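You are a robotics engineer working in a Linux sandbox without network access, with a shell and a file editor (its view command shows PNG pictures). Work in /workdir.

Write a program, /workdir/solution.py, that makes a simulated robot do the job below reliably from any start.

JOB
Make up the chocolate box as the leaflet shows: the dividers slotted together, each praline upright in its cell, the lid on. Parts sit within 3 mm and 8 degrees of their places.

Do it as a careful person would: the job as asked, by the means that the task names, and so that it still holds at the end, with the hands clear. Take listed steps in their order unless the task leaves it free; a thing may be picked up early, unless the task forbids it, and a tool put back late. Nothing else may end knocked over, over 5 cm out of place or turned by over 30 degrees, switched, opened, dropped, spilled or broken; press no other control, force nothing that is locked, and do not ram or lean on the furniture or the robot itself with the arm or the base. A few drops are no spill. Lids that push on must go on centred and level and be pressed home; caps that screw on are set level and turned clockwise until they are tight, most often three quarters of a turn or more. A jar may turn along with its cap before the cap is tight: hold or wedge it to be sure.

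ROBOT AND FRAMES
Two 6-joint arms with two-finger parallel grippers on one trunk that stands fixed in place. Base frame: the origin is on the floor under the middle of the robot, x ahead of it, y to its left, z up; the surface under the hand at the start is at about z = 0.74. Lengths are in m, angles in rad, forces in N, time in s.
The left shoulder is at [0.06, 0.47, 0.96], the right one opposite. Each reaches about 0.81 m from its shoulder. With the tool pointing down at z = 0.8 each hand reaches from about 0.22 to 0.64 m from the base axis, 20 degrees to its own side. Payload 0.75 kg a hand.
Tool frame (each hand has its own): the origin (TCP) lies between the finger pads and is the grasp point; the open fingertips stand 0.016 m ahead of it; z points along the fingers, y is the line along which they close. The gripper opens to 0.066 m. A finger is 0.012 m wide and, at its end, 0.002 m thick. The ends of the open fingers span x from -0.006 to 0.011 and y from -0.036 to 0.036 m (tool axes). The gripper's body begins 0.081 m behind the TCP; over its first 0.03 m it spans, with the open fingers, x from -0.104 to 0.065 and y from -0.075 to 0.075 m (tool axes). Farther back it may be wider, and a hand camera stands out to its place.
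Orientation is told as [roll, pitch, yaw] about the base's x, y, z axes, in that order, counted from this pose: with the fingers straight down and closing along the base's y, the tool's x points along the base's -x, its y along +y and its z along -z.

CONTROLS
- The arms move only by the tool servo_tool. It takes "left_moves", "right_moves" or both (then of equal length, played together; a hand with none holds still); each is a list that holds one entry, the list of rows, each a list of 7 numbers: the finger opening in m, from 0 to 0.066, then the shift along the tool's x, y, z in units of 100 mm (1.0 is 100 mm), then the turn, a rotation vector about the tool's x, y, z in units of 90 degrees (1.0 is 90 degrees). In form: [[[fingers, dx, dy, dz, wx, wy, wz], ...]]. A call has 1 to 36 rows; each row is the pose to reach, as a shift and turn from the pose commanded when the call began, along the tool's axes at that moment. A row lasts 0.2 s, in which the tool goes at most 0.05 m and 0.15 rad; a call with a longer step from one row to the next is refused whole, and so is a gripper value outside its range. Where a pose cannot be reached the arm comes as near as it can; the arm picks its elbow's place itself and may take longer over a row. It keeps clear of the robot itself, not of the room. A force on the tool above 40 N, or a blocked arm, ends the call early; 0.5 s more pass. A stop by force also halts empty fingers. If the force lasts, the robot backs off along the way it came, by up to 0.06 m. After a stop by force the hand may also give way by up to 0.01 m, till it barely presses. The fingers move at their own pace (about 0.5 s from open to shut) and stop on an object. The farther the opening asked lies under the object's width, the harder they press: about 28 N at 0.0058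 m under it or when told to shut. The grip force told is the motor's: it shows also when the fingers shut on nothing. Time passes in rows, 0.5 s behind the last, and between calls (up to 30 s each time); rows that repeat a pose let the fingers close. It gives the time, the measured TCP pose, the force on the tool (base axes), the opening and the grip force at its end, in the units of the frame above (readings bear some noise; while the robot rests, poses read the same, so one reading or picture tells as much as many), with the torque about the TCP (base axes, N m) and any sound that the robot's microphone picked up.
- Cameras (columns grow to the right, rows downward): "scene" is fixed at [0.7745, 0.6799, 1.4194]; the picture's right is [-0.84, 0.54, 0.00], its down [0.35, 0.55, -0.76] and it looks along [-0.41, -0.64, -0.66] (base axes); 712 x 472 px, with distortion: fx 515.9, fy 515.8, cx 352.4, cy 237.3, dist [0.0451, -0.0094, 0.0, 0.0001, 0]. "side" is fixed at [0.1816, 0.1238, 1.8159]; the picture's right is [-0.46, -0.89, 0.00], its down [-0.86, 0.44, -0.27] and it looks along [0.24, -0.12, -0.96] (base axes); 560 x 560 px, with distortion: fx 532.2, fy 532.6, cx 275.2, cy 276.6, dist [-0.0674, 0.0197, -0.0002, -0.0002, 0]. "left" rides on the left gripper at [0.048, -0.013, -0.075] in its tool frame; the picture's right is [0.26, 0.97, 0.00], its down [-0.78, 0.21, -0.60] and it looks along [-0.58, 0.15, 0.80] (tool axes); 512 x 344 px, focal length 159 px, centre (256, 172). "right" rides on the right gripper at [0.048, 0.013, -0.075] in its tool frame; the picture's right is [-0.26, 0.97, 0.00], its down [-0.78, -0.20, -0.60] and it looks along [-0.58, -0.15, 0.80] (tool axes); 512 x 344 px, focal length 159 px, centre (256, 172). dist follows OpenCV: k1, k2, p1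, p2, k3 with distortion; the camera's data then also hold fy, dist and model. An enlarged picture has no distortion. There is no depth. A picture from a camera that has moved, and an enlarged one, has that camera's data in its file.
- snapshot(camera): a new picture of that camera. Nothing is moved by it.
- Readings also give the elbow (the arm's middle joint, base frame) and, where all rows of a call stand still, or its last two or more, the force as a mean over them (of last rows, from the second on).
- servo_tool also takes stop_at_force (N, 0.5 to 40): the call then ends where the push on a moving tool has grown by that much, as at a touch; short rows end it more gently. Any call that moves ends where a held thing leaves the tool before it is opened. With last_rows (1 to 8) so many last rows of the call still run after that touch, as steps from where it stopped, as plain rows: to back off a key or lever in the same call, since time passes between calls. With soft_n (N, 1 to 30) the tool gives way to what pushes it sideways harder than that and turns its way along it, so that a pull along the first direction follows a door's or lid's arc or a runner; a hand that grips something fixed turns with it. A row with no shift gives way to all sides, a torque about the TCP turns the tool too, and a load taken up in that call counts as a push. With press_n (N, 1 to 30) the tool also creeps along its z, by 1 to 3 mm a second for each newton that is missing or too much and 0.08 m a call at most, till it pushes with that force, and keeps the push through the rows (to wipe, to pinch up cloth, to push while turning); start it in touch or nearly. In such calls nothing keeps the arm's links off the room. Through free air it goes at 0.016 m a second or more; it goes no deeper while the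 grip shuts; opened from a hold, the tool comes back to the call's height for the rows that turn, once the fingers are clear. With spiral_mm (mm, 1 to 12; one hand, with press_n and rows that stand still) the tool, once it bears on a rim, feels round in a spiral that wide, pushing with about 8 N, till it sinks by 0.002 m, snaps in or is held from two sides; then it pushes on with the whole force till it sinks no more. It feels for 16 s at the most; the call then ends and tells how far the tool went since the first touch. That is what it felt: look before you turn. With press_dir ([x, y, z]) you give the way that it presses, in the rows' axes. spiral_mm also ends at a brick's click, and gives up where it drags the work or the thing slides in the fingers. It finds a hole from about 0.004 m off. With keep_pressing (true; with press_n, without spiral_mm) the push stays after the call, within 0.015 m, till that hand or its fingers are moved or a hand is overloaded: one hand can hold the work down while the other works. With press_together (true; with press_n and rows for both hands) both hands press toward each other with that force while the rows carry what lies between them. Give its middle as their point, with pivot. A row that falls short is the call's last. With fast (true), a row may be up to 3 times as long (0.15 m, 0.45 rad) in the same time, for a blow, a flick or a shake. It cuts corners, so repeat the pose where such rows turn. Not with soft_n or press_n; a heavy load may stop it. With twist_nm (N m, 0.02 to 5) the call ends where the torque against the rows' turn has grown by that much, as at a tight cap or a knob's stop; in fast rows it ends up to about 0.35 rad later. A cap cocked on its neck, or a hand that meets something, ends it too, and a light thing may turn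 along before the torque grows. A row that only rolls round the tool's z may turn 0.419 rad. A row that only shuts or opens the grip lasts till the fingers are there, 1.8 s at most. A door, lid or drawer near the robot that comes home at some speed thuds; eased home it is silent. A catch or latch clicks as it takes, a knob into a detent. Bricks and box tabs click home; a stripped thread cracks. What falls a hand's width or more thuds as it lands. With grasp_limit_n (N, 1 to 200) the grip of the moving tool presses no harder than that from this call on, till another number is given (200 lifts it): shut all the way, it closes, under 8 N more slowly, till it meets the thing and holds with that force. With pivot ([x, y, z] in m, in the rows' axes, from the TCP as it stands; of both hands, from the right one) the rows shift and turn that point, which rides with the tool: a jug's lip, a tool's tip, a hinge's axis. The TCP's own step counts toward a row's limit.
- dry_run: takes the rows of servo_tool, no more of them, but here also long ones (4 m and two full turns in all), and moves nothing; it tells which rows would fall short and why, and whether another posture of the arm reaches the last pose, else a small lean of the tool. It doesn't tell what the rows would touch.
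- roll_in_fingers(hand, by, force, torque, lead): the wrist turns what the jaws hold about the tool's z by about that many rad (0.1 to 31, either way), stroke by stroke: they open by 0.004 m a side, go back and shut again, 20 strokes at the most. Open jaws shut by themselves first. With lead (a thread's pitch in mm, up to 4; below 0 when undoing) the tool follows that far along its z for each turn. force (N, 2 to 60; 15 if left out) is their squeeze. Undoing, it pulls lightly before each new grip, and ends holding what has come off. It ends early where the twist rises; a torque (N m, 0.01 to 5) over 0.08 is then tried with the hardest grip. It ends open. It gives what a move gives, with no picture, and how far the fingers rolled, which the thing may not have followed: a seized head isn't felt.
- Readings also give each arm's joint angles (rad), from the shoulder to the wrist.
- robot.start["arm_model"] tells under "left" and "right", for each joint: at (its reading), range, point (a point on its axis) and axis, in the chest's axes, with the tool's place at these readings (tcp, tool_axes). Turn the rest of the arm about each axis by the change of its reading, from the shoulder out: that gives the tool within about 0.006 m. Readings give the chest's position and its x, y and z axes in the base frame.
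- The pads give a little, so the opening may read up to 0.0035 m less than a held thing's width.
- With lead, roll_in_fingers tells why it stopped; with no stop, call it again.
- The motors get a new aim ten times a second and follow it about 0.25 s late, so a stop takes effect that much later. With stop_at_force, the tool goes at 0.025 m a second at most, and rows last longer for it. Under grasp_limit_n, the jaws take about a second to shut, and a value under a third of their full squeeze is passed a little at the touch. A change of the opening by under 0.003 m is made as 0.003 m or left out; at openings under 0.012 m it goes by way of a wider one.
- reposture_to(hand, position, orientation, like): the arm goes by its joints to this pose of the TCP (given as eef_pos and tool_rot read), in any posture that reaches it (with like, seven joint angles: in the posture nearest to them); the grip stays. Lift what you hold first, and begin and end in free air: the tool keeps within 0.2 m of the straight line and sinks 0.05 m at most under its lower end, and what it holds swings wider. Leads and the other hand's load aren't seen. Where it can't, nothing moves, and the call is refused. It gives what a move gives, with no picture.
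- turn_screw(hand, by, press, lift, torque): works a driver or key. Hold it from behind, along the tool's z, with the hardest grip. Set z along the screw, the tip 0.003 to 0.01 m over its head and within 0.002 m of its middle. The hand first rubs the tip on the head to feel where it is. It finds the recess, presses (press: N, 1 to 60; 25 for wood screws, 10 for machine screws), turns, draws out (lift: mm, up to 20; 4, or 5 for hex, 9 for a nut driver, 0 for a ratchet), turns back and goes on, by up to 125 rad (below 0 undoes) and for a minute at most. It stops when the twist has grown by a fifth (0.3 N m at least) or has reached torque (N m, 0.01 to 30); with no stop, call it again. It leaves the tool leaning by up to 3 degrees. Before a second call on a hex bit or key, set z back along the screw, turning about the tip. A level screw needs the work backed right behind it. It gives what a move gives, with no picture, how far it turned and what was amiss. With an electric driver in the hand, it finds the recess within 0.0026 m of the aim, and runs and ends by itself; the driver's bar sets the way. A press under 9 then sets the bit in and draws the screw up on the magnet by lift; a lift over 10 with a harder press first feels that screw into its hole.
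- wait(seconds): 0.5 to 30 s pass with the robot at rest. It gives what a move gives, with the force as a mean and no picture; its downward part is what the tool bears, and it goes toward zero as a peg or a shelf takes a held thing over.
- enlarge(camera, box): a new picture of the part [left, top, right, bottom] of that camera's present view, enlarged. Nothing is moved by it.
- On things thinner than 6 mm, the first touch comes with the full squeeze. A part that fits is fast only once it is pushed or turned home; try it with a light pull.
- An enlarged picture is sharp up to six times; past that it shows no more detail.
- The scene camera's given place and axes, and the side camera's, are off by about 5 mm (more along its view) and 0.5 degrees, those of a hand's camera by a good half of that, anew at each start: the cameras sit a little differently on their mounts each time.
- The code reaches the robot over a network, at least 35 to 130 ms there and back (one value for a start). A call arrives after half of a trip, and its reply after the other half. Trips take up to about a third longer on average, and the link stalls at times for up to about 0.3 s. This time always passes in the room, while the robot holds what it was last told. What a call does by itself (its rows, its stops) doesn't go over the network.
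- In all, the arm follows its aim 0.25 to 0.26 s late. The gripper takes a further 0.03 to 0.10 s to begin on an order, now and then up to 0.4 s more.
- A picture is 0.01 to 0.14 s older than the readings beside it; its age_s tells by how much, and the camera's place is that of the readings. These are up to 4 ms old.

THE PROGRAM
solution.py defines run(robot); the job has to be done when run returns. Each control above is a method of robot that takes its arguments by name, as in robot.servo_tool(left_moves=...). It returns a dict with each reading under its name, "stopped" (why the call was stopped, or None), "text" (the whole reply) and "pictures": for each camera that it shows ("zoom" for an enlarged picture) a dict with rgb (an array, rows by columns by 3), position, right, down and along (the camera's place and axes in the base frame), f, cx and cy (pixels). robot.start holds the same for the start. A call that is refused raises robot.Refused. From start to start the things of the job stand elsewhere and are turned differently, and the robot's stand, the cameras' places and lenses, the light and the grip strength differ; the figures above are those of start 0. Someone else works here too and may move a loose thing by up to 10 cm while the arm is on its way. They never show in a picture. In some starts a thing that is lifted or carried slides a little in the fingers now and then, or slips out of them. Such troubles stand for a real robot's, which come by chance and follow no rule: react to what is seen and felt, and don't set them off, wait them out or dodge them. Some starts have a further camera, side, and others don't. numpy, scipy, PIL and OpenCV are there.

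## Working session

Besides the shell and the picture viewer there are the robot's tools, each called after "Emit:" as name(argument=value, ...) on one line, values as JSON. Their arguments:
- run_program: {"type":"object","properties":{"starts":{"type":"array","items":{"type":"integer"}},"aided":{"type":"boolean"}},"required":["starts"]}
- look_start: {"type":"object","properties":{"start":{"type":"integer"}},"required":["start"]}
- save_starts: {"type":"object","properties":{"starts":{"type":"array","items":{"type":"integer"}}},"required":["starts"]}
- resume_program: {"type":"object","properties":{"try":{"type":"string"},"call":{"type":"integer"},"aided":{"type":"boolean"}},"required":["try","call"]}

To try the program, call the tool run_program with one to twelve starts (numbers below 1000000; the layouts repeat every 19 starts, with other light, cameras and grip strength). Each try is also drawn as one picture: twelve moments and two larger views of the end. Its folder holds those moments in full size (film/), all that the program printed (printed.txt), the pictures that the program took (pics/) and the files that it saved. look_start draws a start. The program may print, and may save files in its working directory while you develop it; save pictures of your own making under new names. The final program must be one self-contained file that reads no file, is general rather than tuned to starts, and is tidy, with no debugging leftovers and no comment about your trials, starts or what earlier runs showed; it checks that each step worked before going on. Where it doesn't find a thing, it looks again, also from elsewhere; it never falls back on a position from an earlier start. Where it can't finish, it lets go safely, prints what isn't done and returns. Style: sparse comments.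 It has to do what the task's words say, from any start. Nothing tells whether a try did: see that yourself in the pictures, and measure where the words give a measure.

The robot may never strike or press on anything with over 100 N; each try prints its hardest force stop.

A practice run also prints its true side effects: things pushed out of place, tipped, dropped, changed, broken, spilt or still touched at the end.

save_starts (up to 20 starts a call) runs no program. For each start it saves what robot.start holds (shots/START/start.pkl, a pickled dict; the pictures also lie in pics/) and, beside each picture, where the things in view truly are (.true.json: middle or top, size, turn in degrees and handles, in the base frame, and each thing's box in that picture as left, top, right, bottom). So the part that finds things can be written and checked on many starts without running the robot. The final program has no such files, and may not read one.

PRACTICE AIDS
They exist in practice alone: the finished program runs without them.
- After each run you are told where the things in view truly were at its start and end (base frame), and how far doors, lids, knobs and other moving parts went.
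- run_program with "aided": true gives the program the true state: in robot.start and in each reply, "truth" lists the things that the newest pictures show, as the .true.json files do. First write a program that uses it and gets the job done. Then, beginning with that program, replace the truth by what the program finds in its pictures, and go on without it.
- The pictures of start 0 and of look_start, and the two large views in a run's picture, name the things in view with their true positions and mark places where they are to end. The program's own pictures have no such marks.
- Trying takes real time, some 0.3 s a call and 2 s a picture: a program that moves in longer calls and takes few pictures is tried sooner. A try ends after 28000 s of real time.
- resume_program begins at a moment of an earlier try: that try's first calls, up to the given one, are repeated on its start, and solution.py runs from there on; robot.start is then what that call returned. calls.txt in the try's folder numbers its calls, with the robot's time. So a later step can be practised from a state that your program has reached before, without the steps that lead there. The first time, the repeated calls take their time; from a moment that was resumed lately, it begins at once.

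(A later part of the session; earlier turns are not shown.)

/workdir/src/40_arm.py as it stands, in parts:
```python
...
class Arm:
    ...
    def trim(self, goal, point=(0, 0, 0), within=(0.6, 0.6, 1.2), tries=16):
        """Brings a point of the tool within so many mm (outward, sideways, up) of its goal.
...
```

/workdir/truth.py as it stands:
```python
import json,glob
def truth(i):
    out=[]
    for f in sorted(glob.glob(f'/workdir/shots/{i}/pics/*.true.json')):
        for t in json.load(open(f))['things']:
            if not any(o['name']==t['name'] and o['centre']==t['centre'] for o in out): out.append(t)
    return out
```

```bash
cd /workdir; cat src/75_dividers.py src/85_lid.py
```

```text
# ---------------------------------------------------------------- dividers

LONG_PLACE = flat(0, 0, FLOOR, 0)
SHORT_PLACES = [flat(x * MM, 0, FLOOR, np.pi / 2) for x in (0, 40, -40)]
IN_HOLDER = (1 * MM, 2 * MM, 0.5 * MM, 1.5 * DEG, 0.1 * DEG, 1.5 * DEG)
IN_HAND = (4 * MM, 0.5 * MM, 4 * MM, 2 * DEG, 4 * DEG, 0.5 * DEG)
KNOWN_IN_HAND = (0.3 * MM, 0.4 * MM, 0.2 * MM, 0.3 * DEG, 0.2 * DEG, 0.4 * DEG)
IN_BOX = (0.5 * MM, 3 * MM, 3 * MM, 2 * DEG, 1 * DEG, 3 * DEG)
ENTRY = RIM - FLOOR


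def shifted(pose, lengthwise=(0,), up=(0,)):
    return [pose @ Pose([x * MM, 0, z * MM]) for x in lengthwise for z in up]


class DividerStep:
    """The left hand sets one divider, watched by the right hand's camera."""

    def __init__(self, table, kind, place):
        self.table, self.arm, self.kind, self.place = table, table.left, kind, place
        self.held, self.inside, self.lost_at = None, False, None
        self.strict, self.bias = 3, np.zeros(3)

    def run(self):
        for _ in range(16):
            try:
                if self.holds():
                    if self.enter():
                        self.seat()
                elif not self.inside:
                    self.fetch()
                elif self.correct():
                    return self.table.packed.append((self.kind, self.place))
            except Stopped:
                self.lost_at = self.arm.pose.p
        raise Trouble("a divider could not be set")

    def grasp(self, pose):
        arm = self.arm
        tool = level(pose, pose.p[2]) @ pinch(self.kind.along, 0, DIVIDER_HEIGHT - self.kind.depth, 0)
        lean = np.clip((arm.stretch(tool) - 0.58) / 0.2, 0, 0.07)
        R = turn(np.cross(tool.p - arm.chain.shoulder, UP) / arm.stretch(tool) * lean)
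        return Pose(tool @ [0, 0, TIP], R @ tool.R) @ Pose([0, 0, -TIP])

    def handy(self, pose):
        """The way round in which the hand best reaches it."""
        ways = [way for way in both_ways(pose) if self.arm.can(self.grasp(way) + UP * 0.04, 0.6)]
        if not ways:
            raise Trouble("a divider is out of reach")
        return min(ways, key=lambda way: abs(wrap(way.yaw - self.arm.bearing(way.p))))

    def pinch(self, pose):
        arm, goal = self.arm, self.grasp(pose)
        arm.opening = 0.016
        arm.line(goal + UP * 0.012, goal, step=0.006)
        arm.trim(goal, (0, 0, TIP), (0.8, 0.8, 1.2), 8)
        self.held = Pose((arm.pose.inv @ pose).p * [1, 0, 1], goal.R.T @ level(pose, 0).R)
        arm.grip(0, grasp_limit_n=200)
        log('pinched',round(arm.gap*1e3,2),arm.pose.inv@pose)  #DBG
        return self.holds()

    def holds(self):
        return self.arm.opening == 0 and 0.2 * MM < self.arm.gap < 3.5 * MM

    def let_go(self):
        arm = self.arm
        arm.grip(0.014)
        arm.line(arm.pose + UP * 0.016, arm.pose + UP * 0.046, step=0.008)

    def fetch(self):
        table, arm, kind = self.table, self.arm, self.kind
        if self.lost_at is not None or not table.dividers[kind]:
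            self.search(arm.chain.shoulder + [0.38, -0.15, 0] if self.lost_at is None else self.lost_at)
        pose = self.handy(table.dividers[kind].pop())
        self.lost_at = pose.p
        arm.opening = 0.036
        table.travel(arm, self.grasp(pose) + UP * 0.05)
        for shifts, sigma, reach in ((range(-21, 22, 7), STANDING, (8, 4, 2, 1)), ((0,), IN_HOLDER, (3, 1.5, 1))):
            view = table.zoom(arm, corners(kind, pose), (8 + max(shifts)) * MM)
            fit = Fit.best([view], [*kind, *kind.holder], shifted(pose, shifts), [SHINE, GOLD], sigma, reach)
            log('close',view.n,fit.pose,round(fit.share,2),fit.count); keep(view,[(kind,fit.pose)],[fit])  #DBG
            if fit.share < 0.4:
                return
            pose = fit.pose
            arm.line(self.grasp(pose) + UP * 0.02, step=0.01)
        if self.pinch(pose):
            arm.line(arm.pose + UP * 0.012, step=0.006)
        else:
            self.let_go()

    def search(self, near):
        self.arm.opening = WIDE
        for views in self.table.searches(self.arm, np.r_[near[:2], TABLE]):
            self.table.find_dividers(views, self.kind)
            if self.table.dividers[self.kind]:
                return self.table.station()
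        raise Trouble("a divider is not found")

    def tool(self, height, askew=0):
        return self.table.box @ (self.place + self.bias) @ flat(0, 0, height, askew * self.kind.skew) @ self.held.inv

    def fit(self, views, guesses, sigma, reach):
        table = self.table
        others = [(BOX, table.box)] + [(kind, table.box @ place) for kind, place in table.packed if place is not self.place]
        fit = Fit.best(views, self.kind, guesses, [SHINE, GOLD], sigma, reach, others=others)
        log('  fit: hand',self.arm.pose.inv@fit.pose,'place',(table.box@self.place).inv@turned_like(fit.pose,table.box@self.place),round(fit.share,2),fit.count,self.arm.force); [keep(v,[(self.kind,fit.pose)],[fit]) for v in views]  #DBG
        return fit

    def measure(self, sigma):
        """Measures the box and the divider in the hand; tells whether both were seen."""
        guess = self.arm.pose @ self.held
        views = self.table.watch([(self.kind, guess)])
        if not views:
            return False
        fit = self.fit(views, [guess], sigma, (4, 2, 1))
        if fit.share < 0.6 and sigma is IN_HAND:
            tilted = [guess @ moved([0, 0, 0, 0, angle * DEG, 0]) for angle in (-8, 0, 8)]
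            fit = self.fit(views, [pose for each in tilted for pose in shifted(each, (-12, -6, 0, 6, 12), (0, -5))], sigma, (4, 2, 1))
        if fit.share > 0.4:
            self.held = self.arm.pose.inv @ fit.pose
        if self.kind is SHORT:
            self.find_slot(views)
        return True

    def find_slot(self, views):
        """Shifts the aim toward where the long divider stands."""
        table = self.table
        others = [(BOX, table.box), (SHORT, self.arm.pose @ self.held)] + table.contents(table.box)[1:]
        fit = Fit(views, LONG, table.box @ LONG_PLACE, [SHINE, GOLD], (0.5 * MM, 2 * MM, 0.3 * MM, 1 * DEG, 0.2 * DEG, 2 * DEG), (3, 1.5, 1), others=others)
        slot = table.box.inv @ fit.pose @ [self.place.p[0], 0, DIVIDER_HEIGHT / 2]
        log('  slot',slot*1e3,round(fit.share,2),fit.count); [keep(v,[(LONG,fit.pose)],[fit]) for v in views]  #DBG
        if fit.share > 0.5:
            self.bias = np.clip(slot - self.place.p, -1.2 * MM, 1.2 * MM) * [0.5, 1, 0]

    def choose_way(self):
        table, arm, best = self.table, self.arm, None
        for self.place in both_ways(self.place):
            tool = self.tool(0)
            cost = arm.stretch(tool) + 0.02 * tool.R[:, 0] @ (table.box.p - table.right.camera.p)
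            if all(arm.can(self.tool(0.04, askew), 0.595) for askew in (0, 1)) and (best is None or cost < best[0]):
                best = cost, self.place
        if best is None:
            raise Trouble("the box is out of reach")
        self.place = best[1]

    def aim(self, height, askew, within):
        """Tells whether it got there; it backs off from what it lands on."""
        arm, goal, middle = self.arm, self.tool(height, askew), self.held @ [0, 0, DIVIDER_HEIGHT / 2]
        arm.line(goal, step=0.004)
        if (arm.pose @ middle - goal @ middle)[2] > 4.5 * MM:
            log('  blocked',height,goal.inv@arm.pose,arm.force)  #DBG
            arm.line(arm.pose + UP * 0.004)
            return False
        arm.trim(goal, middle, within)
        return True

    def enter(self):
        """Lowers the divider askew between the walls and turns it straight there; tells whether it got in."""
        table, arm = self.table, self.arm
        low = 0.005 if self.kind is LONG else ENTRY - 0.003
        self.choose_way()
        table.travel(arm, self.tool(ENTRY + 0.012, 1))
        if not self.measure(IN_HAND):
            table.recover_box()
            return False
        self.inside = True
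        return (self.aim(ENTRY + 0.003, 1, (1.2, 1.2, 1.5)) and self.measure(IN_HAND) and self.aim(ENTRY + 0.003, 1, (1.2, 1.2, 1.5))
                and self.aim(low, 1, (0.9, 0.9, 1)) and self.aim(low, 0, (0.8, 0.8, 1.2)))

    def seat(self):
        """Lowers it to the floor, a short one through the slots, and lets go."""
        arm = self.arm
        above = 0.0015 if self.kind is LONG else 0.0125
        for attempt in range(4):
            arm.line(self.tool(above + 0.001), step=0.004)
            self.measure(KNOWN_IN_HAND)
            if self.aim(above, 0, (0.6, 0.6, 1.2)) and self.kind is SHORT:
                arm.line(self.tool(0.006), step=0.003)
                log('  mouth',(self.table.box @ self.place).inv @ arm.pose @ self.held,arm.force)  #DBG
                arm.trim(self.tool(0.005), self.held.p, (1.2, 1.2, 1.8), 6)
                if arm.pose.p[2] < self.tool(0.008).p[2]:
                    arm.line(self.tool(0.001), step=0.003)
            miss = (self.table.box @ self.place).inv @ arm.pose @ self.held
            log('  seat',attempt,miss,arm.force,round(arm.gap*1e3,2))  #DBG
            if not self.holds() or miss.p[2] < 0.0075:
                break
        self.let_go()

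    def inspect(self):
        """Where the divider stands, from its place."""
        table, arm = self.table, self.arm
        for _ in range(3):
            above = self.grasp(self.handy(table.box @ self.place)) + UP * 0.046
            aside = table.box.R[:, 0] * 0.055 * (self.kind is SHORT)
            arm.opening = WIDE
            table.travel(arm, min(above + aside, above + -aside, key=arm.stretch))
            views = table.watch([(self.kind, table.box @ self.place)])
            if views:
                place = table.box @ self.place
                fit = self.fit(views, shifted(place, up=(0, 5, 10)), IN_BOX, (4, 2, 1))
                return place.inv @ fit.pose if fit.share > 0.5 else None
            table.recover_box()
        raise Trouble("the box is not seen")

    def correct(self):
        """Tells whether the divider sits in its place; if it is off, sets it anew."""
        miss = self.inspect()
        if miss is None:
            raise Trouble("a divider has fallen")
        aside = max(abs((miss @ [x, 0, 0.01])[1]) for x in (-0.04, 0.04))
        log(' CHECK',self.kind.length,miss,round(aside*1e3,1))  #DBG
        centred = self.kind is SHORT or aside < 1.4 * MM and (abs((miss @ [0, 0, 0.01])[1]) < 0.8 * MM or self.strict <= 0)
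        if centred and aside < 2.5 * MM and miss.p[2] < 2 * MM and miss.tilt < 6 * DEG:
            return True
        self.strict -= 1
        pose = self.handy(self.table.box @ self.place @ miss)
        self.place = turned_like(self.place, self.table.box.inv @ pose)
        self.table.travel(self.arm, self.grasp(pose) + UP * 0.03)
        if self.pinch(pose):
            self.seat()
        else:
            self.let_go()
        return False


# ---------------------------------------------------------------- the lid

LID_PLACE = flat(0, 0, 17.5 * MM, 0)
BY_BOW = pinch(0, 0, LID_HEIGHT + 2 * MM, 0)
HANGING = (4 * MM, 1 * MM, 3 * MM, 2 * DEG, 3 * DEG, 1 * DEG)
WIDELY = (10, 6, 3, 1.5, 1)


class LidStep:
    """The left hand takes the lid by its bow and presses it on, while the right hand's camera follows the box."""

    def __init__(self, table):
        self.table, self.arm = table, table.left
        self.held, self.bridge, self.on_box = BY_BOW.inv, None, False

    def run(self):
        for _ in range(14):
            try:
                if self.holds():
                    self.put_on()
                elif self.bridge is None:
                    self.prepare()
                elif not self.on_box:
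                    self.fetch()
                elif self.inspect():
                    return
            except Stopped:
                continue
        raise Trouble("the lid could not be put on")

    def holds(self):
        return self.arm.opening == 0 and 0.01 < self.arm.gap < 0.024

    def tool(self, depth, out=0.0, tilt=0.0):
        """Holds the lid's corner next to the arm so many mm under the rim and out from the box, lower than the rest by tilt mm."""
        box = turned_like(self.table.box, flat(0, 0, 0, self.arm.bearing(self.table.box.p)))
        x, y = np.where((box.inv @ self.arm.chain.shoulder)[:2] > 0, 1, -1)
        corner = np.array([83 * x, 43 * y, 0]) * MM
        slant = turn([-y * tilt / 86, x * tilt / 166, 0])
        return box @ Pose(corner + np.array([out * x, out * y, -depth]) * MM + UP * RIM, slant) @ Pose(-corner) @ self.held.inv

    def in_reach(self):
        return all(self.arm.can(self.tool(depth, -5), 0.595) for depth in (-45, 12))

    def watch(self, things=()):
        """The box as the right hand's camera sees it, or None."""
        table = self.table
        view = table.zoom(table.right, corners(BOX, table.box))
        fit = Fit([view], BOX, level(table.box, TABLE), [RED], LEVEL, (8, 4, 2, 1), others=table.contents(table.box) + list(things))
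        log('  watch',view.n,fit.pose,round(fit.share,2),fit.count); keep(view,[(BOX,fit.pose)],[fit])  #DBG
        return level(fit.pose, TABLE) if fit.share > 0.5 else None

    def prepare(self):
        """The lid will hide the box from the left camera, so both cameras measure it beforehand."""
        table, arm = self.table, self.arm
        table.station()
        if self.in_reach():
            arm.opening = WIDE
            table.travel(arm, self.tool(-30))
            own, other = table.close_up(arm, BOX, level(table.box, TABLE), [RED], LEVEL, others=table.contents(table.box)), self.watch()
            if own.share > 0.5 and other:
                table.box = level(own.pose, own.pose.p[2])
                self.bridge = table.box @ other.inv
                return
        table.recover_box()

    def find(self):
        table, arm = self.table, self.arm
        arm.opening = WIDE
        for views in table.searches(arm, table.lid.p if table.lid else arm.chain.shoulder * [1, 1, 0] + [0.3, -0.08, TABLE]):
            guess = table.lid_in(views)
            if guess:
                table.visit(arm, table.viewpoint(arm, guess.p + UP * LID_HEIGHT, 0.2))
                fit = table.close_up(arm, LID, guess, [RED], RESTING, WIDELY)
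                if fit.share > 0.5:
                    table.lid = fit.pose
                    return
        raise Trouble("the lid is not found")

    def fetch(self):
        table, arm = self.table, self.arm
        self.find()
        ways = [way for way in both_ways(table.lid) if arm.can(way @ BY_BOW + UP * 0.05, 0.6)]
        if not ways:
            raise Trouble("the lid is out of reach")
        lid = min(ways, key=lambda way: abs(wrap(way.yaw - arm.bearing(way.p))))
        arm.opening = 0.04
        table.travel(arm, lid @ BY_BOW + UP * 0.04)
        fit = table.close_up(arm, LID, lid, [RED], RESTING, WIDELY)
        if fit.share > 0.5:
            goal = fit.pose @ BY_BOW
            arm.line(goal + UP * 0.02, goal, step=0.008)
            arm.trim(goal, PAD, (1.5, 1, 1), 8)
            self.held = arm.pose.inv @ fit.pose
            arm.grip(0, grasp_limit_n=200)
            log('lid gripped',arm.gap,arm.reply['left_grip_force'],self.held)  #DBG
            if self.holds():
                arm.line(arm.pose + UP * 0.02, arm.pose + UP * 0.07, step=0.012)
            else:
                arm.grip(0.04)

    def measure(self):
        """Measures the lid in the hand and the box under it; tells whether both were seen."""
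        table, arm = self.table, self.arm
        fit = table.close_up(arm, LID, arm.pose @ self.held, [RED], HANGING, WIDELY)
        if fit.share > 0.5:
            self.held = arm.pose.inv @ fit.pose
        box = self.watch([(LID, arm.pose @ self.held)])
        log('  held',self.held)  #DBG
        if box:
            table.box = self.bridge @ box
        else:
            table.recover_box()
        return box is not None

    def put_on(self):
        """Hooks one corner over the box, draws it snug, levels the lid and presses it home."""
        table, arm = self.table, self.arm
        table.station()
        if not self.in_reach():
            return table.recover_box()
        arm.carry(self.tool(-45))
        table.lid = level(table.box, TABLE)
        if not self.measure():
            return None
        arm.line(self.tool(-6, 4.5, 8), step=0.008)
        if not self.measure():
            return None
        arm.trim(self.tool(-6, 4.5, 8), self.held.p, (1.2, 1.2, 1.5), 6)
        arm.line(self.tool(5, 4.5, 8), step=0.003)
        arm.trim(self.tool(5, 4.5, 8), self.held.p, (1.5, 1.5, 1), 4)
        log('  hooked',self.tool(5,4.5,8).inv@arm.pose,arm.force,true_lid(table))  #DBG
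        home = self.tool(12.5, -5)
        arm.line(self.tool(5, -3, 8), self.tool(5, -5), home, step=0.002)
        log('  down',home.inv@arm.pose,arm.force,true_lid(table))  #DBG
        if arm.pose.p[2] - home.p[2] > 5 * MM:
            return arm.line(arm.pose + UP * 0.015, arm.pose + UP * 0.05, step=0.005)
        self.on_box = True
        arm.line(home + UP * -0.011, step=0.002)
        arm.send([arm.aim] * 3)
        log('  pressed',home.inv@arm.pose,arm.force,true_lid(table))  #DBG
        arm.line(home + UP * MM, step=0.004)
        arm.grip(0.034)
        return arm.line(arm.pose + UP * 0.04, step=0.01)

    def inspect(self):
        """Tells whether the lid lies level, right down on the box."""
        table, arm = self.table, self.arm
        arm.opening = WIDE
        table.visit(arm, table.viewpoint(arm, table.box.p + UP * RIM, 0.22, slant=0.3))
        lid = table.close_up(arm, LID, table.box @ LID_PLACE, [RED], RESTING, WIDELY, [(BOX, table.box)])
        box = table.close_up(arm, BOX, level(lid.pose, table.box.p[2]), [RED], LEVEL, (4, 2, 1), [(LID, lid.pose)])
        miss = (box.pose @ LID_PLACE).inv @ lid.pose
        log('LID',miss,round(lid.share,2),round(box.share,2),true_lid(table))  #DBG
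        self.on_box = lid.share > 0.5 and abs(miss.p[2]) < 3 * MM and miss.tilt < 2.2 * DEG
        return self.on_box
```

```bash
cd /workdir; cp -r src src_v4; cat dev/st.py dev/lg.sh dev/off.py dev/dbg.py dev/see.py; python3 dev/st.py 022 | cut -c1-260
```

```text
import sys,glob,re,numpy as np
np.set_printoptions(precision=2,suppress=True,linewidth=200)
A=[]
for f in sorted(glob.glob(f'/workdir/runs/{sys.argv[1]}_*/log.txt')):
    L=open(f).read().splitlines(); num=lambda s:[float(x) for x in re.findall(r'-?\d+\.?\d*',s)]
    out=[]
    for i,l in enumerate(L):
        if l.startswith('PACK'): pack=l
        if l.startswith('  release'): rel=num(l)
        if l.startswith('  opened'): op=num(l)
        if 'LANDED' in l and 'TRUE' in l and 'None' not in l:
            n=num(l); 
            if n[5]>.3: A.append([n[0],*n[2:4],*n[7:9],n[5],rel[0],*rel[1:3],*op[1:3],*num(pack)[-2:]]); out.append('%.1f'%np.hypot(*n[7:9])); S=n[10:]
    chk=[l.split()[-1] for l in L if l.startswith(' CHECK 157')]; seats=[l.split()[1] for l in L if l.startswith('  seat')]
    lid=[l for l in L if l.startswith('LID')]
    print(f.split('/')[-2],'long',*chk,'| seats',''.join(seats),'| pral',*out,'| shorts',S if out else '','| stops',sum(l.startswith('STOP') for l in L),'| lid',sum('hooked' in l for l in L),lid and lid[-1][4:52])
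A=np.array(A); np.save('/tmp/A.npy',A)
print(len(A),'true sd',A[:,3:5].std(0),'mean',A[:,3:5].mean(0),'seen sd',A[:,1:3].std(0),'seen-true sd',(A[:,1:3]-A[:,3:5]).std(0))
print('release sd',A[:,7:9].std(0),'opened sd',A[:,9:11].std(0),'seen-opened',(A[:,1:3]-A[:,9:11]).std(0),'seen-release',(A[:,1:3]-A[:,7:9]).std(0))
for c in (1,2,3,4): m=A[:,0]==c; print(c,'true rms',np.sqrt((A[m,3:5]**2).mean()),'seen-true',np.sqrt(((A[m,1:3]-A[m,3:5])**2).mean()),'share',np.percentile(A[m,5],[0,50]))
#!/bin/bash
# lg.sh RUN [from-pattern]
sed -n "/${2:-STEP finding the parts}/,\$p" /workdir/runs/$1/log.txt | grep -v "^cal\|misfit\|^tips\|File \|~~\|\^\^" | cut -c1-${W:-190}
from dbg import *
class Fake:
    def __init__(s,n): s.start=start(n%19)
def table(run):
    Z=load(run); T=Table(Fake(int(run.split('start')[1])))
    for a,(o,p,R) in zip(T.arms,Z['cal']): a.offsets=o; a.mount=Pose(p,R)
    A=views(Z,'finding the parts'); T.box=Pose(*Z['box']); T.front=table_front(A); T.mats,T.leaflet=ground_marks(A)
    return T,Z
import sys,glob,pickle,time,json
sys.path[:0]=['/workdir','/workdir/dev']
GM=[];LAG=[];TRIM=[];PICS=[]
def log(*a): print(*a)
for _f in sorted(glob.glob('/workdir/src/*.py')): exec(compile(open(_f).read(),_f,'exec'))
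from mont import mont
from truth import truth
np.set_printoptions(suppress=True,linewidth=200,precision=2)
Pose.__repr__=lambda s:'<%s %s>'%((s.p*1e3).round(1),np.degrees(turn_of(s.R)).round(1))
def draw(view,items=(),fits=(),k=2,hidden=True):
    im=view.rgb.astype(np.uint8)[...,::-1].copy()
    if hidden: im[view.hidden>0,0]=np.minimum(im[view.hidden>0,0].astype(int)+60,255)
    im=cv2.resize(im,None,fx=k,fy=k,interpolation=cv2.INTER_CUBIC)
    pt=lambda a:tuple(np.round(((a+.5)*k-.5)*16).astype(int))
    for f in fits:
        for v,P,e,n in getattr(f,'marks',[]):
            if v is view:
                for a in e: cv2.circle(im,pt(a),20,(255,0,0),-1,cv2.LINE_AA,4)
    for shape,pose in items:
        for st in set(p.stuff for p in shape):
            for a in contour(view,shape,pose,st,0.0012,[i for i in items if i[1] is not pose])[1]: cv2.circle(im,pt(a),10,(0,255,0),-1,cv2.LINE_AA,4)
    return im
def start(i): return pickle.load(open(f'/workdir/shots/{i}/start.pkl','rb'))
def load(run):
    Z=pickle.load(open(f'/workdir/runs/{run}/z.pkl','rb')); return Z
def view(Z,n):
    p=dict(Z['pics'][n]); p['rgb']=cv2.imdecode(p['rgb'],1); v=View(p); v.pose=Pose(*p['pose']); v.hidden=cv2.imdecode(p['hidden'],0); v.tag=p['tag']; v.n=n
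    v.arms=[(Pose(a[0],a[1]),a[2]) for a in p['arms']]; return v
def views(Z,tag): return [view(Z,n) for n,p in enumerate(Z['pics']) if p['tag'][0]==tag]

def keep(*a): pass
def shown(Z,n,k=1):
    v=view(Z,n); im=draw(v,k=k,hidden=False); pt=lambda a:tuple(np.round(((a+.5)*k-.5)*16).astype(int))
    for d in Z['pics'][n].get('drawn',[]):
        v.pose=Pose(*d['pose'])
        for name,p,R in d['items']:
            if name:
                S=globals()[name[0]]
                for st in set(q.stuff for q in S):
                    for a in contour(v,S,Pose(p,R),st,0.002)[1]: cv2.circle(im,pt(a),10,(0,255,0),-1,cv2.LINE_AA,4)
        for e in d['marks']:
            for a in e: cv2.circle(im,pt(a),14,(255,0,0),-1,cv2.LINE_AA,4)
    return im
def show(run,ns,cols=4,w=None,k=1,raw=False):
    Z=load(run); mont([draw(view(Z,n),k=k,hidden=False) if raw else shown(Z,n,k) for n in ns],cols,w=w,labels=ns)
from dbg import *
a=sys.argv; ns=[n for s in a[2].split(',') for n in (range(int(s.split('-')[0]),int(s.split('-')[1])+1) if '-' in s else [int(s)])]
show(a[1],ns,int(a[3]) if len(a)>3 else 4,int(a[4]) if len(a)>4 else 480,2 if len(a)>4 and int(a[4])>600 else 1,raw=len(a)>5)
022_start19 long 0.8 | seats 0000 | pral 0.6 0.7 0.6 0.9 0.6 0.8 1.7 0.7 | shorts [0.0, 0.0, 0.0] | stops 1 | lid 1 <[0.  0.  1.9] [ 0.5 -0.3  0. ]> 0.93 0.0 [([0.3
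022_start41 long 1.1 | seats 0000 | pral 0.9 1.1 1.1 1.9 1.4 0.3 0.3 0.5 | shorts [0.0, 1.0, 0.0] | stops 0 | lid 1 <[0.  0.  0.7] [ 0.2  0.1 -0. ]> 0.89 0.0 [([0.3
022_start43 long 1.7 0.9 | seats 00000 | pral 1.3 0.8 0.6 1.3 2.0 2.3 1.5 0.9 | shorts [0.0, 0.0, 0.0] | stops 0 | lid 1 <[0.  0.  1.2] [ 0.1 -0.1  0. ]> 0.91 0.0 [([0.3
022_start45 long 1.1 0.2 | seats 00000 | pral 0.9 0.9 0.9 0.4 | shorts [0.0, -1.0, -5.0] | stops 0 | lid 0 []
022_start46 long 1.9 0.9 | seats 00000 | pral 0.2 2.6 2.2 1.1 1.8 0.8 0.7 | shorts [1.0, -2.0, 10.0] | stops 1 | lid 0 []
022_start47 long 2.3 0.4 | seats 00000 | pral 0.4 1.2 0.3 1.3 0.9 0.3 1.2 1.1 | shorts [1.0, 0.0, -1.0] | stops 1 | lid 1 <[0.  0.  1.2] [ 0.2 -0.1  0. ]> 0.92 0.0 [([0.3
022_start48 long 1.4 0.2 | seats 00000 | pral 0.2 1.1 0.9 0.1 1.0 1.0 0.0 1.0 | shorts [-1.0, 0.0, 0.0] | stops 0 | lid 1 <[0.  0.  1.6] [ 0.2 -0.1  0. ]> 0.9 0.0 [([0.31
022_start50 long 0.9 0.0 | seats 00000 | pral 0.8 1.8 0.7 1.5 1.1 2.5 1.3 0.6 | shorts [0.0, -3.0, 0.0] | stops 4 | lid 1 <[0.  0.  0.3] [ 0.2  0.1 -0. ]> 0.85 0.0 [([0.3
022_start51 long 0.9 | seats 0000 | pral 1.0 1.8 0.4 1.8 1.2 1.4 1.4 1.6 | shorts [-2.0, 5.0, 0.0] | stops 0 | lid 2 <[0.  0.  1.2] [-0.3  0.2  0. ]> 0.88 0.0 [([0.3
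022_start52 long 0.2 | seats 0000 | pral 1.1 1.0 0.1 3.8 2.7 1.2 1.8 1.9 | shorts [0.0, 1.0, 0.0] | stops 12 | lid 2 <[0. 0. 1.] [ 0.  -0.4  0. ]> 0.86 0.0 [([0.321,
022_start53 long | seats  | pral | shorts  | stops 0 | lid 0 []
022_start56 long 0.6 | seats 0000 | pral 0.7 1.9 1.4 2.1 3.0 1.7 1.4 1.0 | shorts [-1.0, 0.0, 0.0] | stops 1 | lid 1 <[0.  0.  0.5] [ 0.3 -0.   0. ]> 0.91 0.0 [([0.3
83 true sd [0.9  0.99] mean [ 0.06 -0.26] seen sd [0.94 0.8 ] seen-true sd [0.67 0.68]
release sd [0.52 0.7 ] opened sd [0.7  1.01] seen-opened [0.77 0.93] seen-release [0.74 0.67]
1 true rms 0.6784172757234297 seen-true 0.7347482562075258 share [0.54 0.7 ]
2 true rms 0.9751678732158793 seen-true 0.4462996004180749 share [0.64 0.73]
3 true rms 0.9951070772726397 seen-true 0.9704723935623654 share [0.33 0.38]
4 true rms 1.1345231849296238 seen-true 0.45813545512009357 share [0.58 0.7 ]
```

```bash
cd /workdir; grep -n "STEP the pralines" -A140 runs/022_start52/log.txt | grep -v "trim\|  box " | cut -c1-200 | head -120
```

```text
185:STEP the pralines 433.7
186-PACK 1 [ 60.  -20.   14.2] 2.3 [array([-45.,  15.]), array([-30.,  15.])]
187-take 1 115 [-0.34 -0.44  0.91] 2 0.85 0.85
189-  gripped 23.8 [ 1.51 -0.   16.4 ] 5.9
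191-  in hand 117 23.8 [ 1.51 -0.   16.4 ] [ 1.21 -0.11 16.69] 4 0.86
194-  release 9.8 [-0.41 -0.09 10.18] [ 3.1  5.3 -1.1]
195-  opened 26.8 [-1.41 -0.26 10.01]
197-  LANDED 1 119 [ 0.17 -0.27  0.11] 0.54 49 ('TRUE', ([-0.0, -1.1], 0), [1, 1, 1])
198-PACK 2 [ 20.  -20.   14.2] 1.6 [array([-75.,   5.]), array([-45.,   5.])]
199-take 2 120 [ 0.34 -0.13  0.43] 3 0.86 0.75
201-  gripped 24.4 [ 2.93  0.   18.25] 3.9
203-  in hand 122 24.4 [ 2.93  0.   18.25] [ 2.99 -0.05 17.95] 2 0.98
206-  release 6.7 [-0.37  0.49  6.6 ] [-3.1 -5.8 -1.3]
207-  opened 27.2 [ 1.   -0.26  5.62]
209-  LANDED 2 124 [-0.05  0.31  0.06] 0.73 68 ('TRUE', ([-0.0, 1.0], 0), [1, 1, 1])
210-PACK 3 [-20.  -20.   14.2] 1.6 [array([-60.,   5.]), array([-45.,   5.])]
211-take 3 125 [ 0.49 -0.11  0.09] 3 0.73 0.54
213-  gripped 24.0 [ 5.25  0.   18.01] 4.2
215-  in hand 127 24.0 [ 5.25  0.   18.01] [ 5.15 -0.03 18.57] 2 0.65
218-  release 9.1 [ 0.53 -0.01  9.81] [-4.7 -8.5  1.8]
219-  opened 27.6 [0.13 1.14 8.79]
221-  LANDED 3 129 [0.46 0.08 0.07] 0.36 42 ('TRUE', ([-0.1, 0.1], 0), [1, 1, 1])
222-PACK 4 [-60.  -20.   14.2] 2.1 [array([-75.,   0.]), array([-45.,   0.])]
223-take 4 130 [ 0.57 -0.1   0.1 ] 5 0.56 0.78
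225-  gripped 23.8 [ 4.4 -0.  18.3] 5.3
226-STOP right stopped in row 4 (right hand): the held thing left the tool; the commanded pose is now the measured one [ 1.5  0.2 -0.7] 553.1 <[ 456.8 -398.   803.5] [-24.  178.1  -0.5]>
227-examine [132, 133] [ 454. -398.  754.] 4 [ 451.97 -398.74  758.04] 2 0.74 0.83
228-PACK 4 [-60.  -20.   14.2] 2.1 [array([-75.,   0.]), array([-45.,   0.])]
229-take 4 134 [-13.87  11.2   -0.  ] 0 -0.34 0.0
230-examine [136, 137] [ 532. -364.  754.] 4 [ 529.26 -366.22  758.05] 2 0.74 0.83
231-PACK 4 [-60.  -20.   14.2] 2.1 [array([-75.,   0.]), array([-45.,   0.])]
232-take 4 138 [0.24 0.17 0.36] 8 0.52 0.79
234-STOP right stopped in row 1 (right hand): the held thing left the tool; the commanded pose is now the measured one [4.5 1.5 0. ] 587.2 <[ 535.  -365.8  783.2] [-23.4 177.4   0.2]>
235-examine [140, 141] [ 530. -366.  754.] 4 [ 530.21 -367.21  758.03] 1 0.75 0.81
236-PACK 4 [-60.  -20.   14.2] 2.1 [array([-75.,   0.]), array([-45.,   0.])]
237-take 4 142 [0.01 0.07 0.54] 3 0.62 0.82
239-  gripped 24.4 [ 1.91  0.   16.24] 4.7
241-  in hand 144 24.4 [ 1.91  0.   16.24] [ 1.72 -0.24 16.87] 2 0.77
244-  release 9.4 [ 2.6  -1.85 12.73] [ -6.5 -11.    2. ]
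245-  opened 27.6 [ 2.81 -1.97 12.83]
247-  LANDED 4 146 [ 2.73 -1.68  0.17] 0.75 72 ('TRUE', ([2.8, -2.6], 0), [0, 0, 0])
248-PACK 3 [60.  20.  14.2] 2.5 [array([-90.,  15.]), array([-330.,   15.])]
249-take 3 147 [ 0.03 -0.14 -0.87] 2 0.61 0.68
251-  gripped 23.8 [ 1.79  0.   17.41] 6.1
253-  in hand 149 23.6 [ 1.79  0.   17.41] [ 1.55 -0.54 19.59] 1 0.83
256-  release 6.8 [ 1.12 -2.11  8.58] [ -7.6 -13.3   2.2]
257-  opened 26.4 [ 1.22 -2.21  8.58]
259-  LANDED 3 151 [ 2.27 -1.81  0.01] 0.44 46 ('TRUE', ([1.1, -2.5], 0), [0, 0, 0])
260-PACK 4 [20.  20.  14.2] 2.0 [array([-60.,   5.]), array([-315.,    5.])]
261-take 4 152 [0.72 0.15 0.6 ] 6 0.7 0.76
263-  gripped 23.6 [ 4.42  0.   18.1 ] 6.4
264-STOP right stopped in row 4 (right hand): the held thing left the tool; the commanded pose is now the measured one [ 7.8  3.7 -0.4] 688.1 <[ 574.1 -220.3  803.4] [-45.3 169.6   2.1]>
265-examine [154, 155] [ 572. -220.  754.] 4 [ 571.38 -221.61  757.78] 2 0.77 0.79
266-PACK 4 [20.  20.  14.2] 2.0 [array([-60.,   5.]), array([-315.,    5.])]
267-take 4 156 [ 0.18 -0.11  1.03] 2 0.61 0.8
269-  gripped 24.4 [ 2.64  0.   17.78] 4.2
270-STOP right stopped in row 4 (right hand): the held thing left the tool; the commanded pose is now the measured one [7.9 3.7 1.2] 711.6 <[ 574.  -220.7  801.8] [-45.1 169.2   1.9]>
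271-examine [158, 159] [ 572. -220.  754.] 4 [ 571.46 -222.25  758.04] 1 0.77 0.85
272-PACK 4 [20.  20.  14.2] 2.0 [array([-60.,   5.]), array([-315.,    5.])]
273-take 4 160 [0.33 0.21 0.6 ] 0 0.39 0.8
275-  gripped 24.4 [-0.01 -0.   14.47] 4.7
277-  in hand 162 24.4 [-0.01 -0.   14.47] [ 0.09 -0.46 15.02] 1 0.78
280-  release 11.7 [ 0.05 -1.52 13.84] [-4.5 -8.5 -1. ]
281-  opened 27.4 [-0.18 -1.83 14.15]
283-  LANDED 4 164 [ 0.08 -1.43  0.19] 0.86 83 ('TRUE', ([0.1, -1.2], 0), [0, 1, 0])
284-stand_up 19 [  0.  10. -10.] [ 480. -556.  740.]
285-take 2 165 [-0.47  0.05  1.53] 25 0.92 0.58
287-  gripped 24.4 [ 2.91 -0.   13.08] 3.5
289-examine [166, 167] [ 480. -556.  751.] 2 [ 477.56 -555.17  751.96] 11 0.95 0.61
290-PACK 2 [-20.   20.   14.2] 1.9 [array([-105.,    0.]), array([-45.,   0.])]
291-take 2 168 [-0.35 -0.33  0.85] 2 0.94 0.76
293-  gripped 24.0 [ 3.4 -0.  17.5] 5.2
295-  in hand 170 24.0 [ 3.4 -0.  17.5] [ 3.47 -0.2  17.15] 1 0.82
298-  release 6.9 [ 0.26 -0.57  7.64] [-4.5 -8.2 -1. ]
299-  opened 27.0 [ 0.13 -1.3   7.75]
301-  LANDED 2 172 [ 0.21 -1.39  0.06] 0.79 66 ('TRUE', ([0.2, -1.8], 0), [0, 1, 0])
302-stand_up 19 [  7.   0. -20.] [ 480. -556.  740.]
303-take 1 173 [0.04 0.29 0.28] 26 0.8 0.87
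305-  gripped 24.8 [ 3.56  0.   12.39] 3.9
307-examine [174, 175] [ 480. -556.  751.] 1 [ 481.15 -557.09  751.25] 5 0.81 0.68
308-PACK 1 [-60.   20.   14.2] 2.0 [array([-105.,    0.]), array([-45.,   0.])]
309-take 1 176 [-0.3   0.27  2.42] 1 0.77 0.85
311-  gripped 16.4 [ 3.83  0.   21.04] 2.9
312-STOP right stopped in row 3 (right hand): the held thing left the tool; the commanded pose is now the measured one [-1.  -0.2  0. ] 864.1 <[ 483.1 -560.3  796.4] [ 24.1 178.4  -0.4]>
313-examine [178, 179] [ 480. -558.  754.] 1 [ 481.24 -558.39  751.06] 5 0.8 0.63
314-PACK 1 [-60.   20.   14.2] 2.0 [array([-105.,    0.]), array([-45.,   0.])]
315-take 1 180 [-0.67  0.44  3.13] 4 0.74 0.83
317-  gripped 19.2 [ 5.55 -0.   18.19] 2.7
318-STOP right stopped in row 4 (right hand): the held thing left the tool; the commanded pose is now the measured one [-1.2  1.  -1.1] 885.6 <[ 486.5 -559.9  798.1] [ 23.8 177.8  -0.3]>
319-examine [182, 183] [ 482. -558.  754.] 1 [ 482.47 -558.05  751.42] 13 0.79 0.57
320-PACK 1 [-60.   20.   14.2] 2.0 [array([-105.,    0.]), array([-45.,   0.])]
321-take 1 184 [-0.59  0.09  2.27] 1 0.76 0.85
323-  gripped 22.6 [ 1.51 -0.   15.63] 11.3
324-STOP right stopped in row 4 (right hand): the held thing left the tool; the commanded pose is now the measured one [-2.9  0.  -0.1] 906.4 <[ 484.5 -558.   795.3] [ 23.2 178.5  -0.1]>
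325-examine [186, 187] [ 482. -556.  754.] 1 [ 481.96 -556.59  751.55] 9 0.79 0.58
```

```bash
cd /workdir; sed -n '237,283p' runs/022_start52/log.txt | cut -c1-170; grep -h "trim.*False" runs/022_*/log.txt | wc -l;  grep -h "trim.*True" runs/022_*/log.txt | wc -l; for f in runs/022_*/log.txt; do echo $f $(grep -c "trim.*False" $f); done; ls runs/022_start52; tail -5 runs/022_start52/calls.txt | cut -c1-300
```

```text
take 4 142 [0.01 0.07 0.54] 3 0.62 0.82
     trim 0 True [-0.6  1.1 -0.7  0.3]
  gripped 24.4 [ 1.91  0.   16.24] 4.7
  box 143 <[303.5   7.3 739.6] [-0.1 -0.2 90.1]> 0.98 220
  in hand 144 24.4 [ 1.91  0.   16.24] [ 1.72 -0.24 16.87] 2 0.77
     trim 6 True [-0.1  1.8 -1.4 -0.1]
     trim 12 False [-3.1  0.1 -2.8 -0.4]
  release 9.4 [ 2.6  -1.85 12.73] [ -6.5 -11.    2. ]
  opened 27.6 [ 2.81 -1.97 12.83]
  box 145 <[303.9   6.7 739.7] [-0.1 -0.  90.4]> 0.96 317
  LANDED 4 146 [ 2.73 -1.68  0.17] 0.75 72 ('TRUE', ([2.8, -2.6], 0), [0, 0, 0])
PACK 3 [60.  20.  14.2] 2.5 [array([-90.,  15.]), array([-330.,   15.])]
take 3 147 [ 0.03 -0.14 -0.87] 2 0.61 0.68
     trim 4 True [0.7 0.6 0.2 0.2]
  gripped 23.8 [ 1.79  0.   17.41] 6.1
  box 148 <[303.4   6.5 739.6] [-0.3  0.  90.4]> 0.96 177
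  in hand 149 23.6 [ 1.79  0.   17.41] [ 1.55 -0.54 19.59] 1 0.83
     trim 0 True [ 0.3  0.6  1.4 -0.1]
     trim 12 False [-1.9  1.5 -1.2 -0.3]
  release 6.8 [ 1.12 -2.11  8.58] [ -7.6 -13.3   2.2]
  opened 26.4 [ 1.22 -2.21  8.58]
  box 150 <[303.4   6.3 739.5] [-0.3  0.1 90.5]> 0.95 208
  LANDED 3 151 [ 2.27 -1.81  0.01] 0.44 46 ('TRUE', ([1.1, -2.5], 0), [0, 0, 0])
PACK 4 [20.  20.  14.2] 2.0 [array([-60.,   5.]), array([-315.,    5.])]
take 4 152 [0.72 0.15 0.6 ] 6 0.7 0.76
     trim 1 True [-1.1  0.4 -0.9  0.2]
  gripped 23.6 [ 4.42  0.   18.1 ] 6.4
STOP right stopped in row 4 (right hand): the held thing left the tool; the commanded pose is now the measured one [ 7.8  3.7 -0.4] 688.1 <[ 574.1 -220.3  803.4] [-45.3 1
examine [154, 155] [ 572. -220.  754.] 4 [ 571.38 -221.61  757.78] 2 0.77 0.79
PACK 4 [20.  20.  14.2] 2.0 [array([-60.,   5.]), array([-315.,    5.])]
take 4 156 [ 0.18 -0.11  1.03] 2 0.61 0.8
     trim 3 True [0.  0.4 0.1 0.3]
  gripped 24.4 [ 2.64  0.   17.78] 4.2
STOP right stopped in row 4 (right hand): the held thing left the tool; the commanded pose is now the measured one [7.9 3.7 1.2] 711.6 <[ 574.  -220.7  801.8] [-45.1 169.
examine [158, 159] [ 572. -220.  754.] 4 [ 571.46 -222.25  758.04] 1 0.77 0.85
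PACK 4 [20.  20.  14.2] 2.0 [array([-60.,   5.]), array([-315.,    5.])]
take 4 160 [0.33 0.21 0.6 ] 0 0.39 0.8
     trim 4 True [-0.6 -0.8 -0.4  0.3]
  gripped 24.4 [-0.01 -0.   14.47] 4.7
  box 161 <[303.3   6.9 739.8] [-0.4  0.1 90.5]> 0.94 213
  in hand 162 24.4 [-0.01 -0.   14.47] [ 0.09 -0.46 15.02] 1 0.78
     trim 2 True [ 0.4  0.9  2.  -0. ]
     trim 12 False [-0.7  1.3 -1.6 -0. ]
  release 11.7 [ 0.05 -1.52 13.84] [-4.5 -8.5 -1. ]
  opened 27.4 [-0.18 -1.83 14.15]
  box 163 <[303.6   6.7 739.5] [-0.5  0.  90.4]> 0.96 290
  LANDED 4 164 [ 0.08 -1.43  0.19] 0.86 83 ('TRUE', ([0.1, -1.2], 0), [0, 1, 0])
7
659
runs/022_start19/log.txt 0
runs/022_start41/log.txt 1
runs/022_start43/log.txt 0
runs/022_start45/log.txt 0
runs/022_start46/log.txt 0
runs/022_start47/log.txt 0
runs/022_start48/log.txt 0
runs/022_start50/log.txt 2
runs/022_start51/log.txt 0
runs/022_start52/log.txt 3
runs/022_start53/log.txt 0
runs/022_start56/log.txt 1
calls.txt
film
film.png
log.txt
pics
printed.txt
solution.py
z.pkl
948 1175.4 s enlarge
949 1175.6 s enlarge
950 1175.8 s snapshot
951 1179.8 s servo_tool
952 1182.8 s servo_tool
```

```bash
cd /workdir; grep -h -B1 "  release" runs/022_*/log.txt | grep False | cut -c1-100
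```

```text
     trim 12 False [ 0.5 -1.6 -0.1 -0.5]
     trim 12 False [ 4.1 -0.2  2.6  0.5]
     trim 12 False [ 2.3 -0.4  1.3  0.1]
     trim 12 False [-3.1  0.1 -2.8 -0.4]
     trim 12 False [-1.9  1.5 -1.2 -0.3]
     trim 12 False [-0.7  1.3 -1.6 -0. ]
```

```bash
cd /workdir; grep -l reposture dev/*.py src_v*/*.py; grep -h -m2 -A3 reposture dev/*.py | head -30; grep -n "False\|STOP" runs/022_start50/log.txt runs/022_start56/log.txt runs/022_start41/log.txt | cut -c1-170; cat dev/x7.py | head -50
```

```text
dev/x1.py
dev/x5.py
        A=L.chain.pose(L.aim); r=robot.reposture_to(hand='left',position=list(A.p+[0,0,0.02]),orientation=list(Rotation.from_matrix(A.R@pointing_down(0)).as_euler('xyz')),like=list(L.reply['left_joint angles'])); L.read(r); L.aim=L.chain.joints(A+[0,0,0.02],L.aim); log('rep',np.degrees(L.aim-L.q),r['t'])
        for k in range(3):
            L.line(L.pose+[0,0,-0.01]); log('down',np.degrees(L.latest))
    finally: dump(c,truth=T)
--
            r=a.reply; q=a.q.copy(); a.read(robot.reposture_to(hand='right',position=list(r['right_eef_pos']),orientation=list(r['right_tool_rot']),like=list(r['right_joint angles']))); txt(a.reply)
            a.aim=q; a.way[:]=0; lag('reposture')
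            a.line(a.pose+[.03,0,.03]); lag('moved')
        for limit in (8,15,None):
            a.opening=0; g=Pose([.33,-.52,.80],pointing_down(0)); c.travel(a,g); lag('above')
runs/022_start50/log.txt:237:STOP right stopped in row 4 (right hand): the held thing left the tool; the commanded pose is now the measured one [ 3.3  1.3 -0.7] 513.5 <[ 
runs/022_start50/log.txt:243:STOP right stopped in row 4 (right hand): the held thing left the tool; the commanded pose is now the measured one [ 4.6  1.4 -0.2] 535.7 <[ 
runs/022_start50/log.txt:249:STOP right stopped in row 4 (right hand): the held thing left the tool; the commanded pose is now the measured one [ 3.7  1.7 -0.6] 558.4 <[ 
runs/022_start50/log.txt:288:     trim 12 False [ 4.1 -0.2  2.6  0.5]
runs/022_start50/log.txt:312:     trim 12 False [ 2.3 -0.4  1.3  0.1]
runs/022_start50/log.txt:321:STOP right stopped in row 4 (right hand): the held thing left the tool; the commanded pose is now the measured one [3.7 3.3 1.1] 809.7 <[525.
runs/022_start56/log.txt:227:     trim 8 False [0.2 2.6 1.5 0.1]
runs/022_start56/log.txt:289:STOP right stopped in row 4 (right hand): the held thing left the tool; the commanded pose is now the measured one [ 4.7  4.8 -0.5] 712.8 <[4
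runs/022_start41/log.txt:205:     trim 12 False [ 0.5 -1.6 -0.1 -0.5]

def run(robot):
    T=Table(robot); rng=np.random.default_rng(1)
    for a in T.arms: T.park(a)
    for a in T.arms:
        for rep in range(8):
            p=np.array([0.31,0.04,0.835])+np.r_[rng.uniform(-.03,.04),rng.uniform(-.05,.05),0]
            lean=0 if a is T.left else rng.uniform(.1,.35)
            g=pinch(*p,a.bearing(p)+rng.uniform(-1,1),lean)
            if not a.can(g,.595): continue
            tip=np.array([0,0,TIP]); Rb=about_z(a.bearing(p))
            m=lambda G:((a.pose@tip-G@tip)@Rb*1e3).round(1)
            for mode in (0,1):
                a.opening=.024
                T.travel(a,g+UP*.03); a.line(g+UP*.001,step=.004); a.trim(g,tip,(.6,.6,1.2)); b=a.pose
                if mode: a.way=np.zeros(6); a.aim=a.q+a.lead(a.q,a.way)
                a.grip(.0272); log('HOLD',a.side,mode,*m(b))
                a.line(g+UP*.012); a.line(g+UP*.001,step=.004); a.trim(g,tip,(.6,.6,1.2))
                if mode==0:
                    a.line(g+UP*-.005,step=.003); log('DOWN',a.side,0,*m(g+UP*-.005))
                else:
                    send=a.send; rec=[]
                    def s2(*x,**k): send(*x,**k); rec.append(m(g))
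                    a.send=s2
                    a.trim(g+UP*-.002,tip,(.6,.6,.7)); n=len(rec); a.trim(g+UP*-.0055,tip,(.7,.7,1)); a.send=send
                    log('STEPS',a.side,[r.tolist() for r in rec[:n]],'|',[r.tolist() for r in rec[n:]])
        T.park(a)
```

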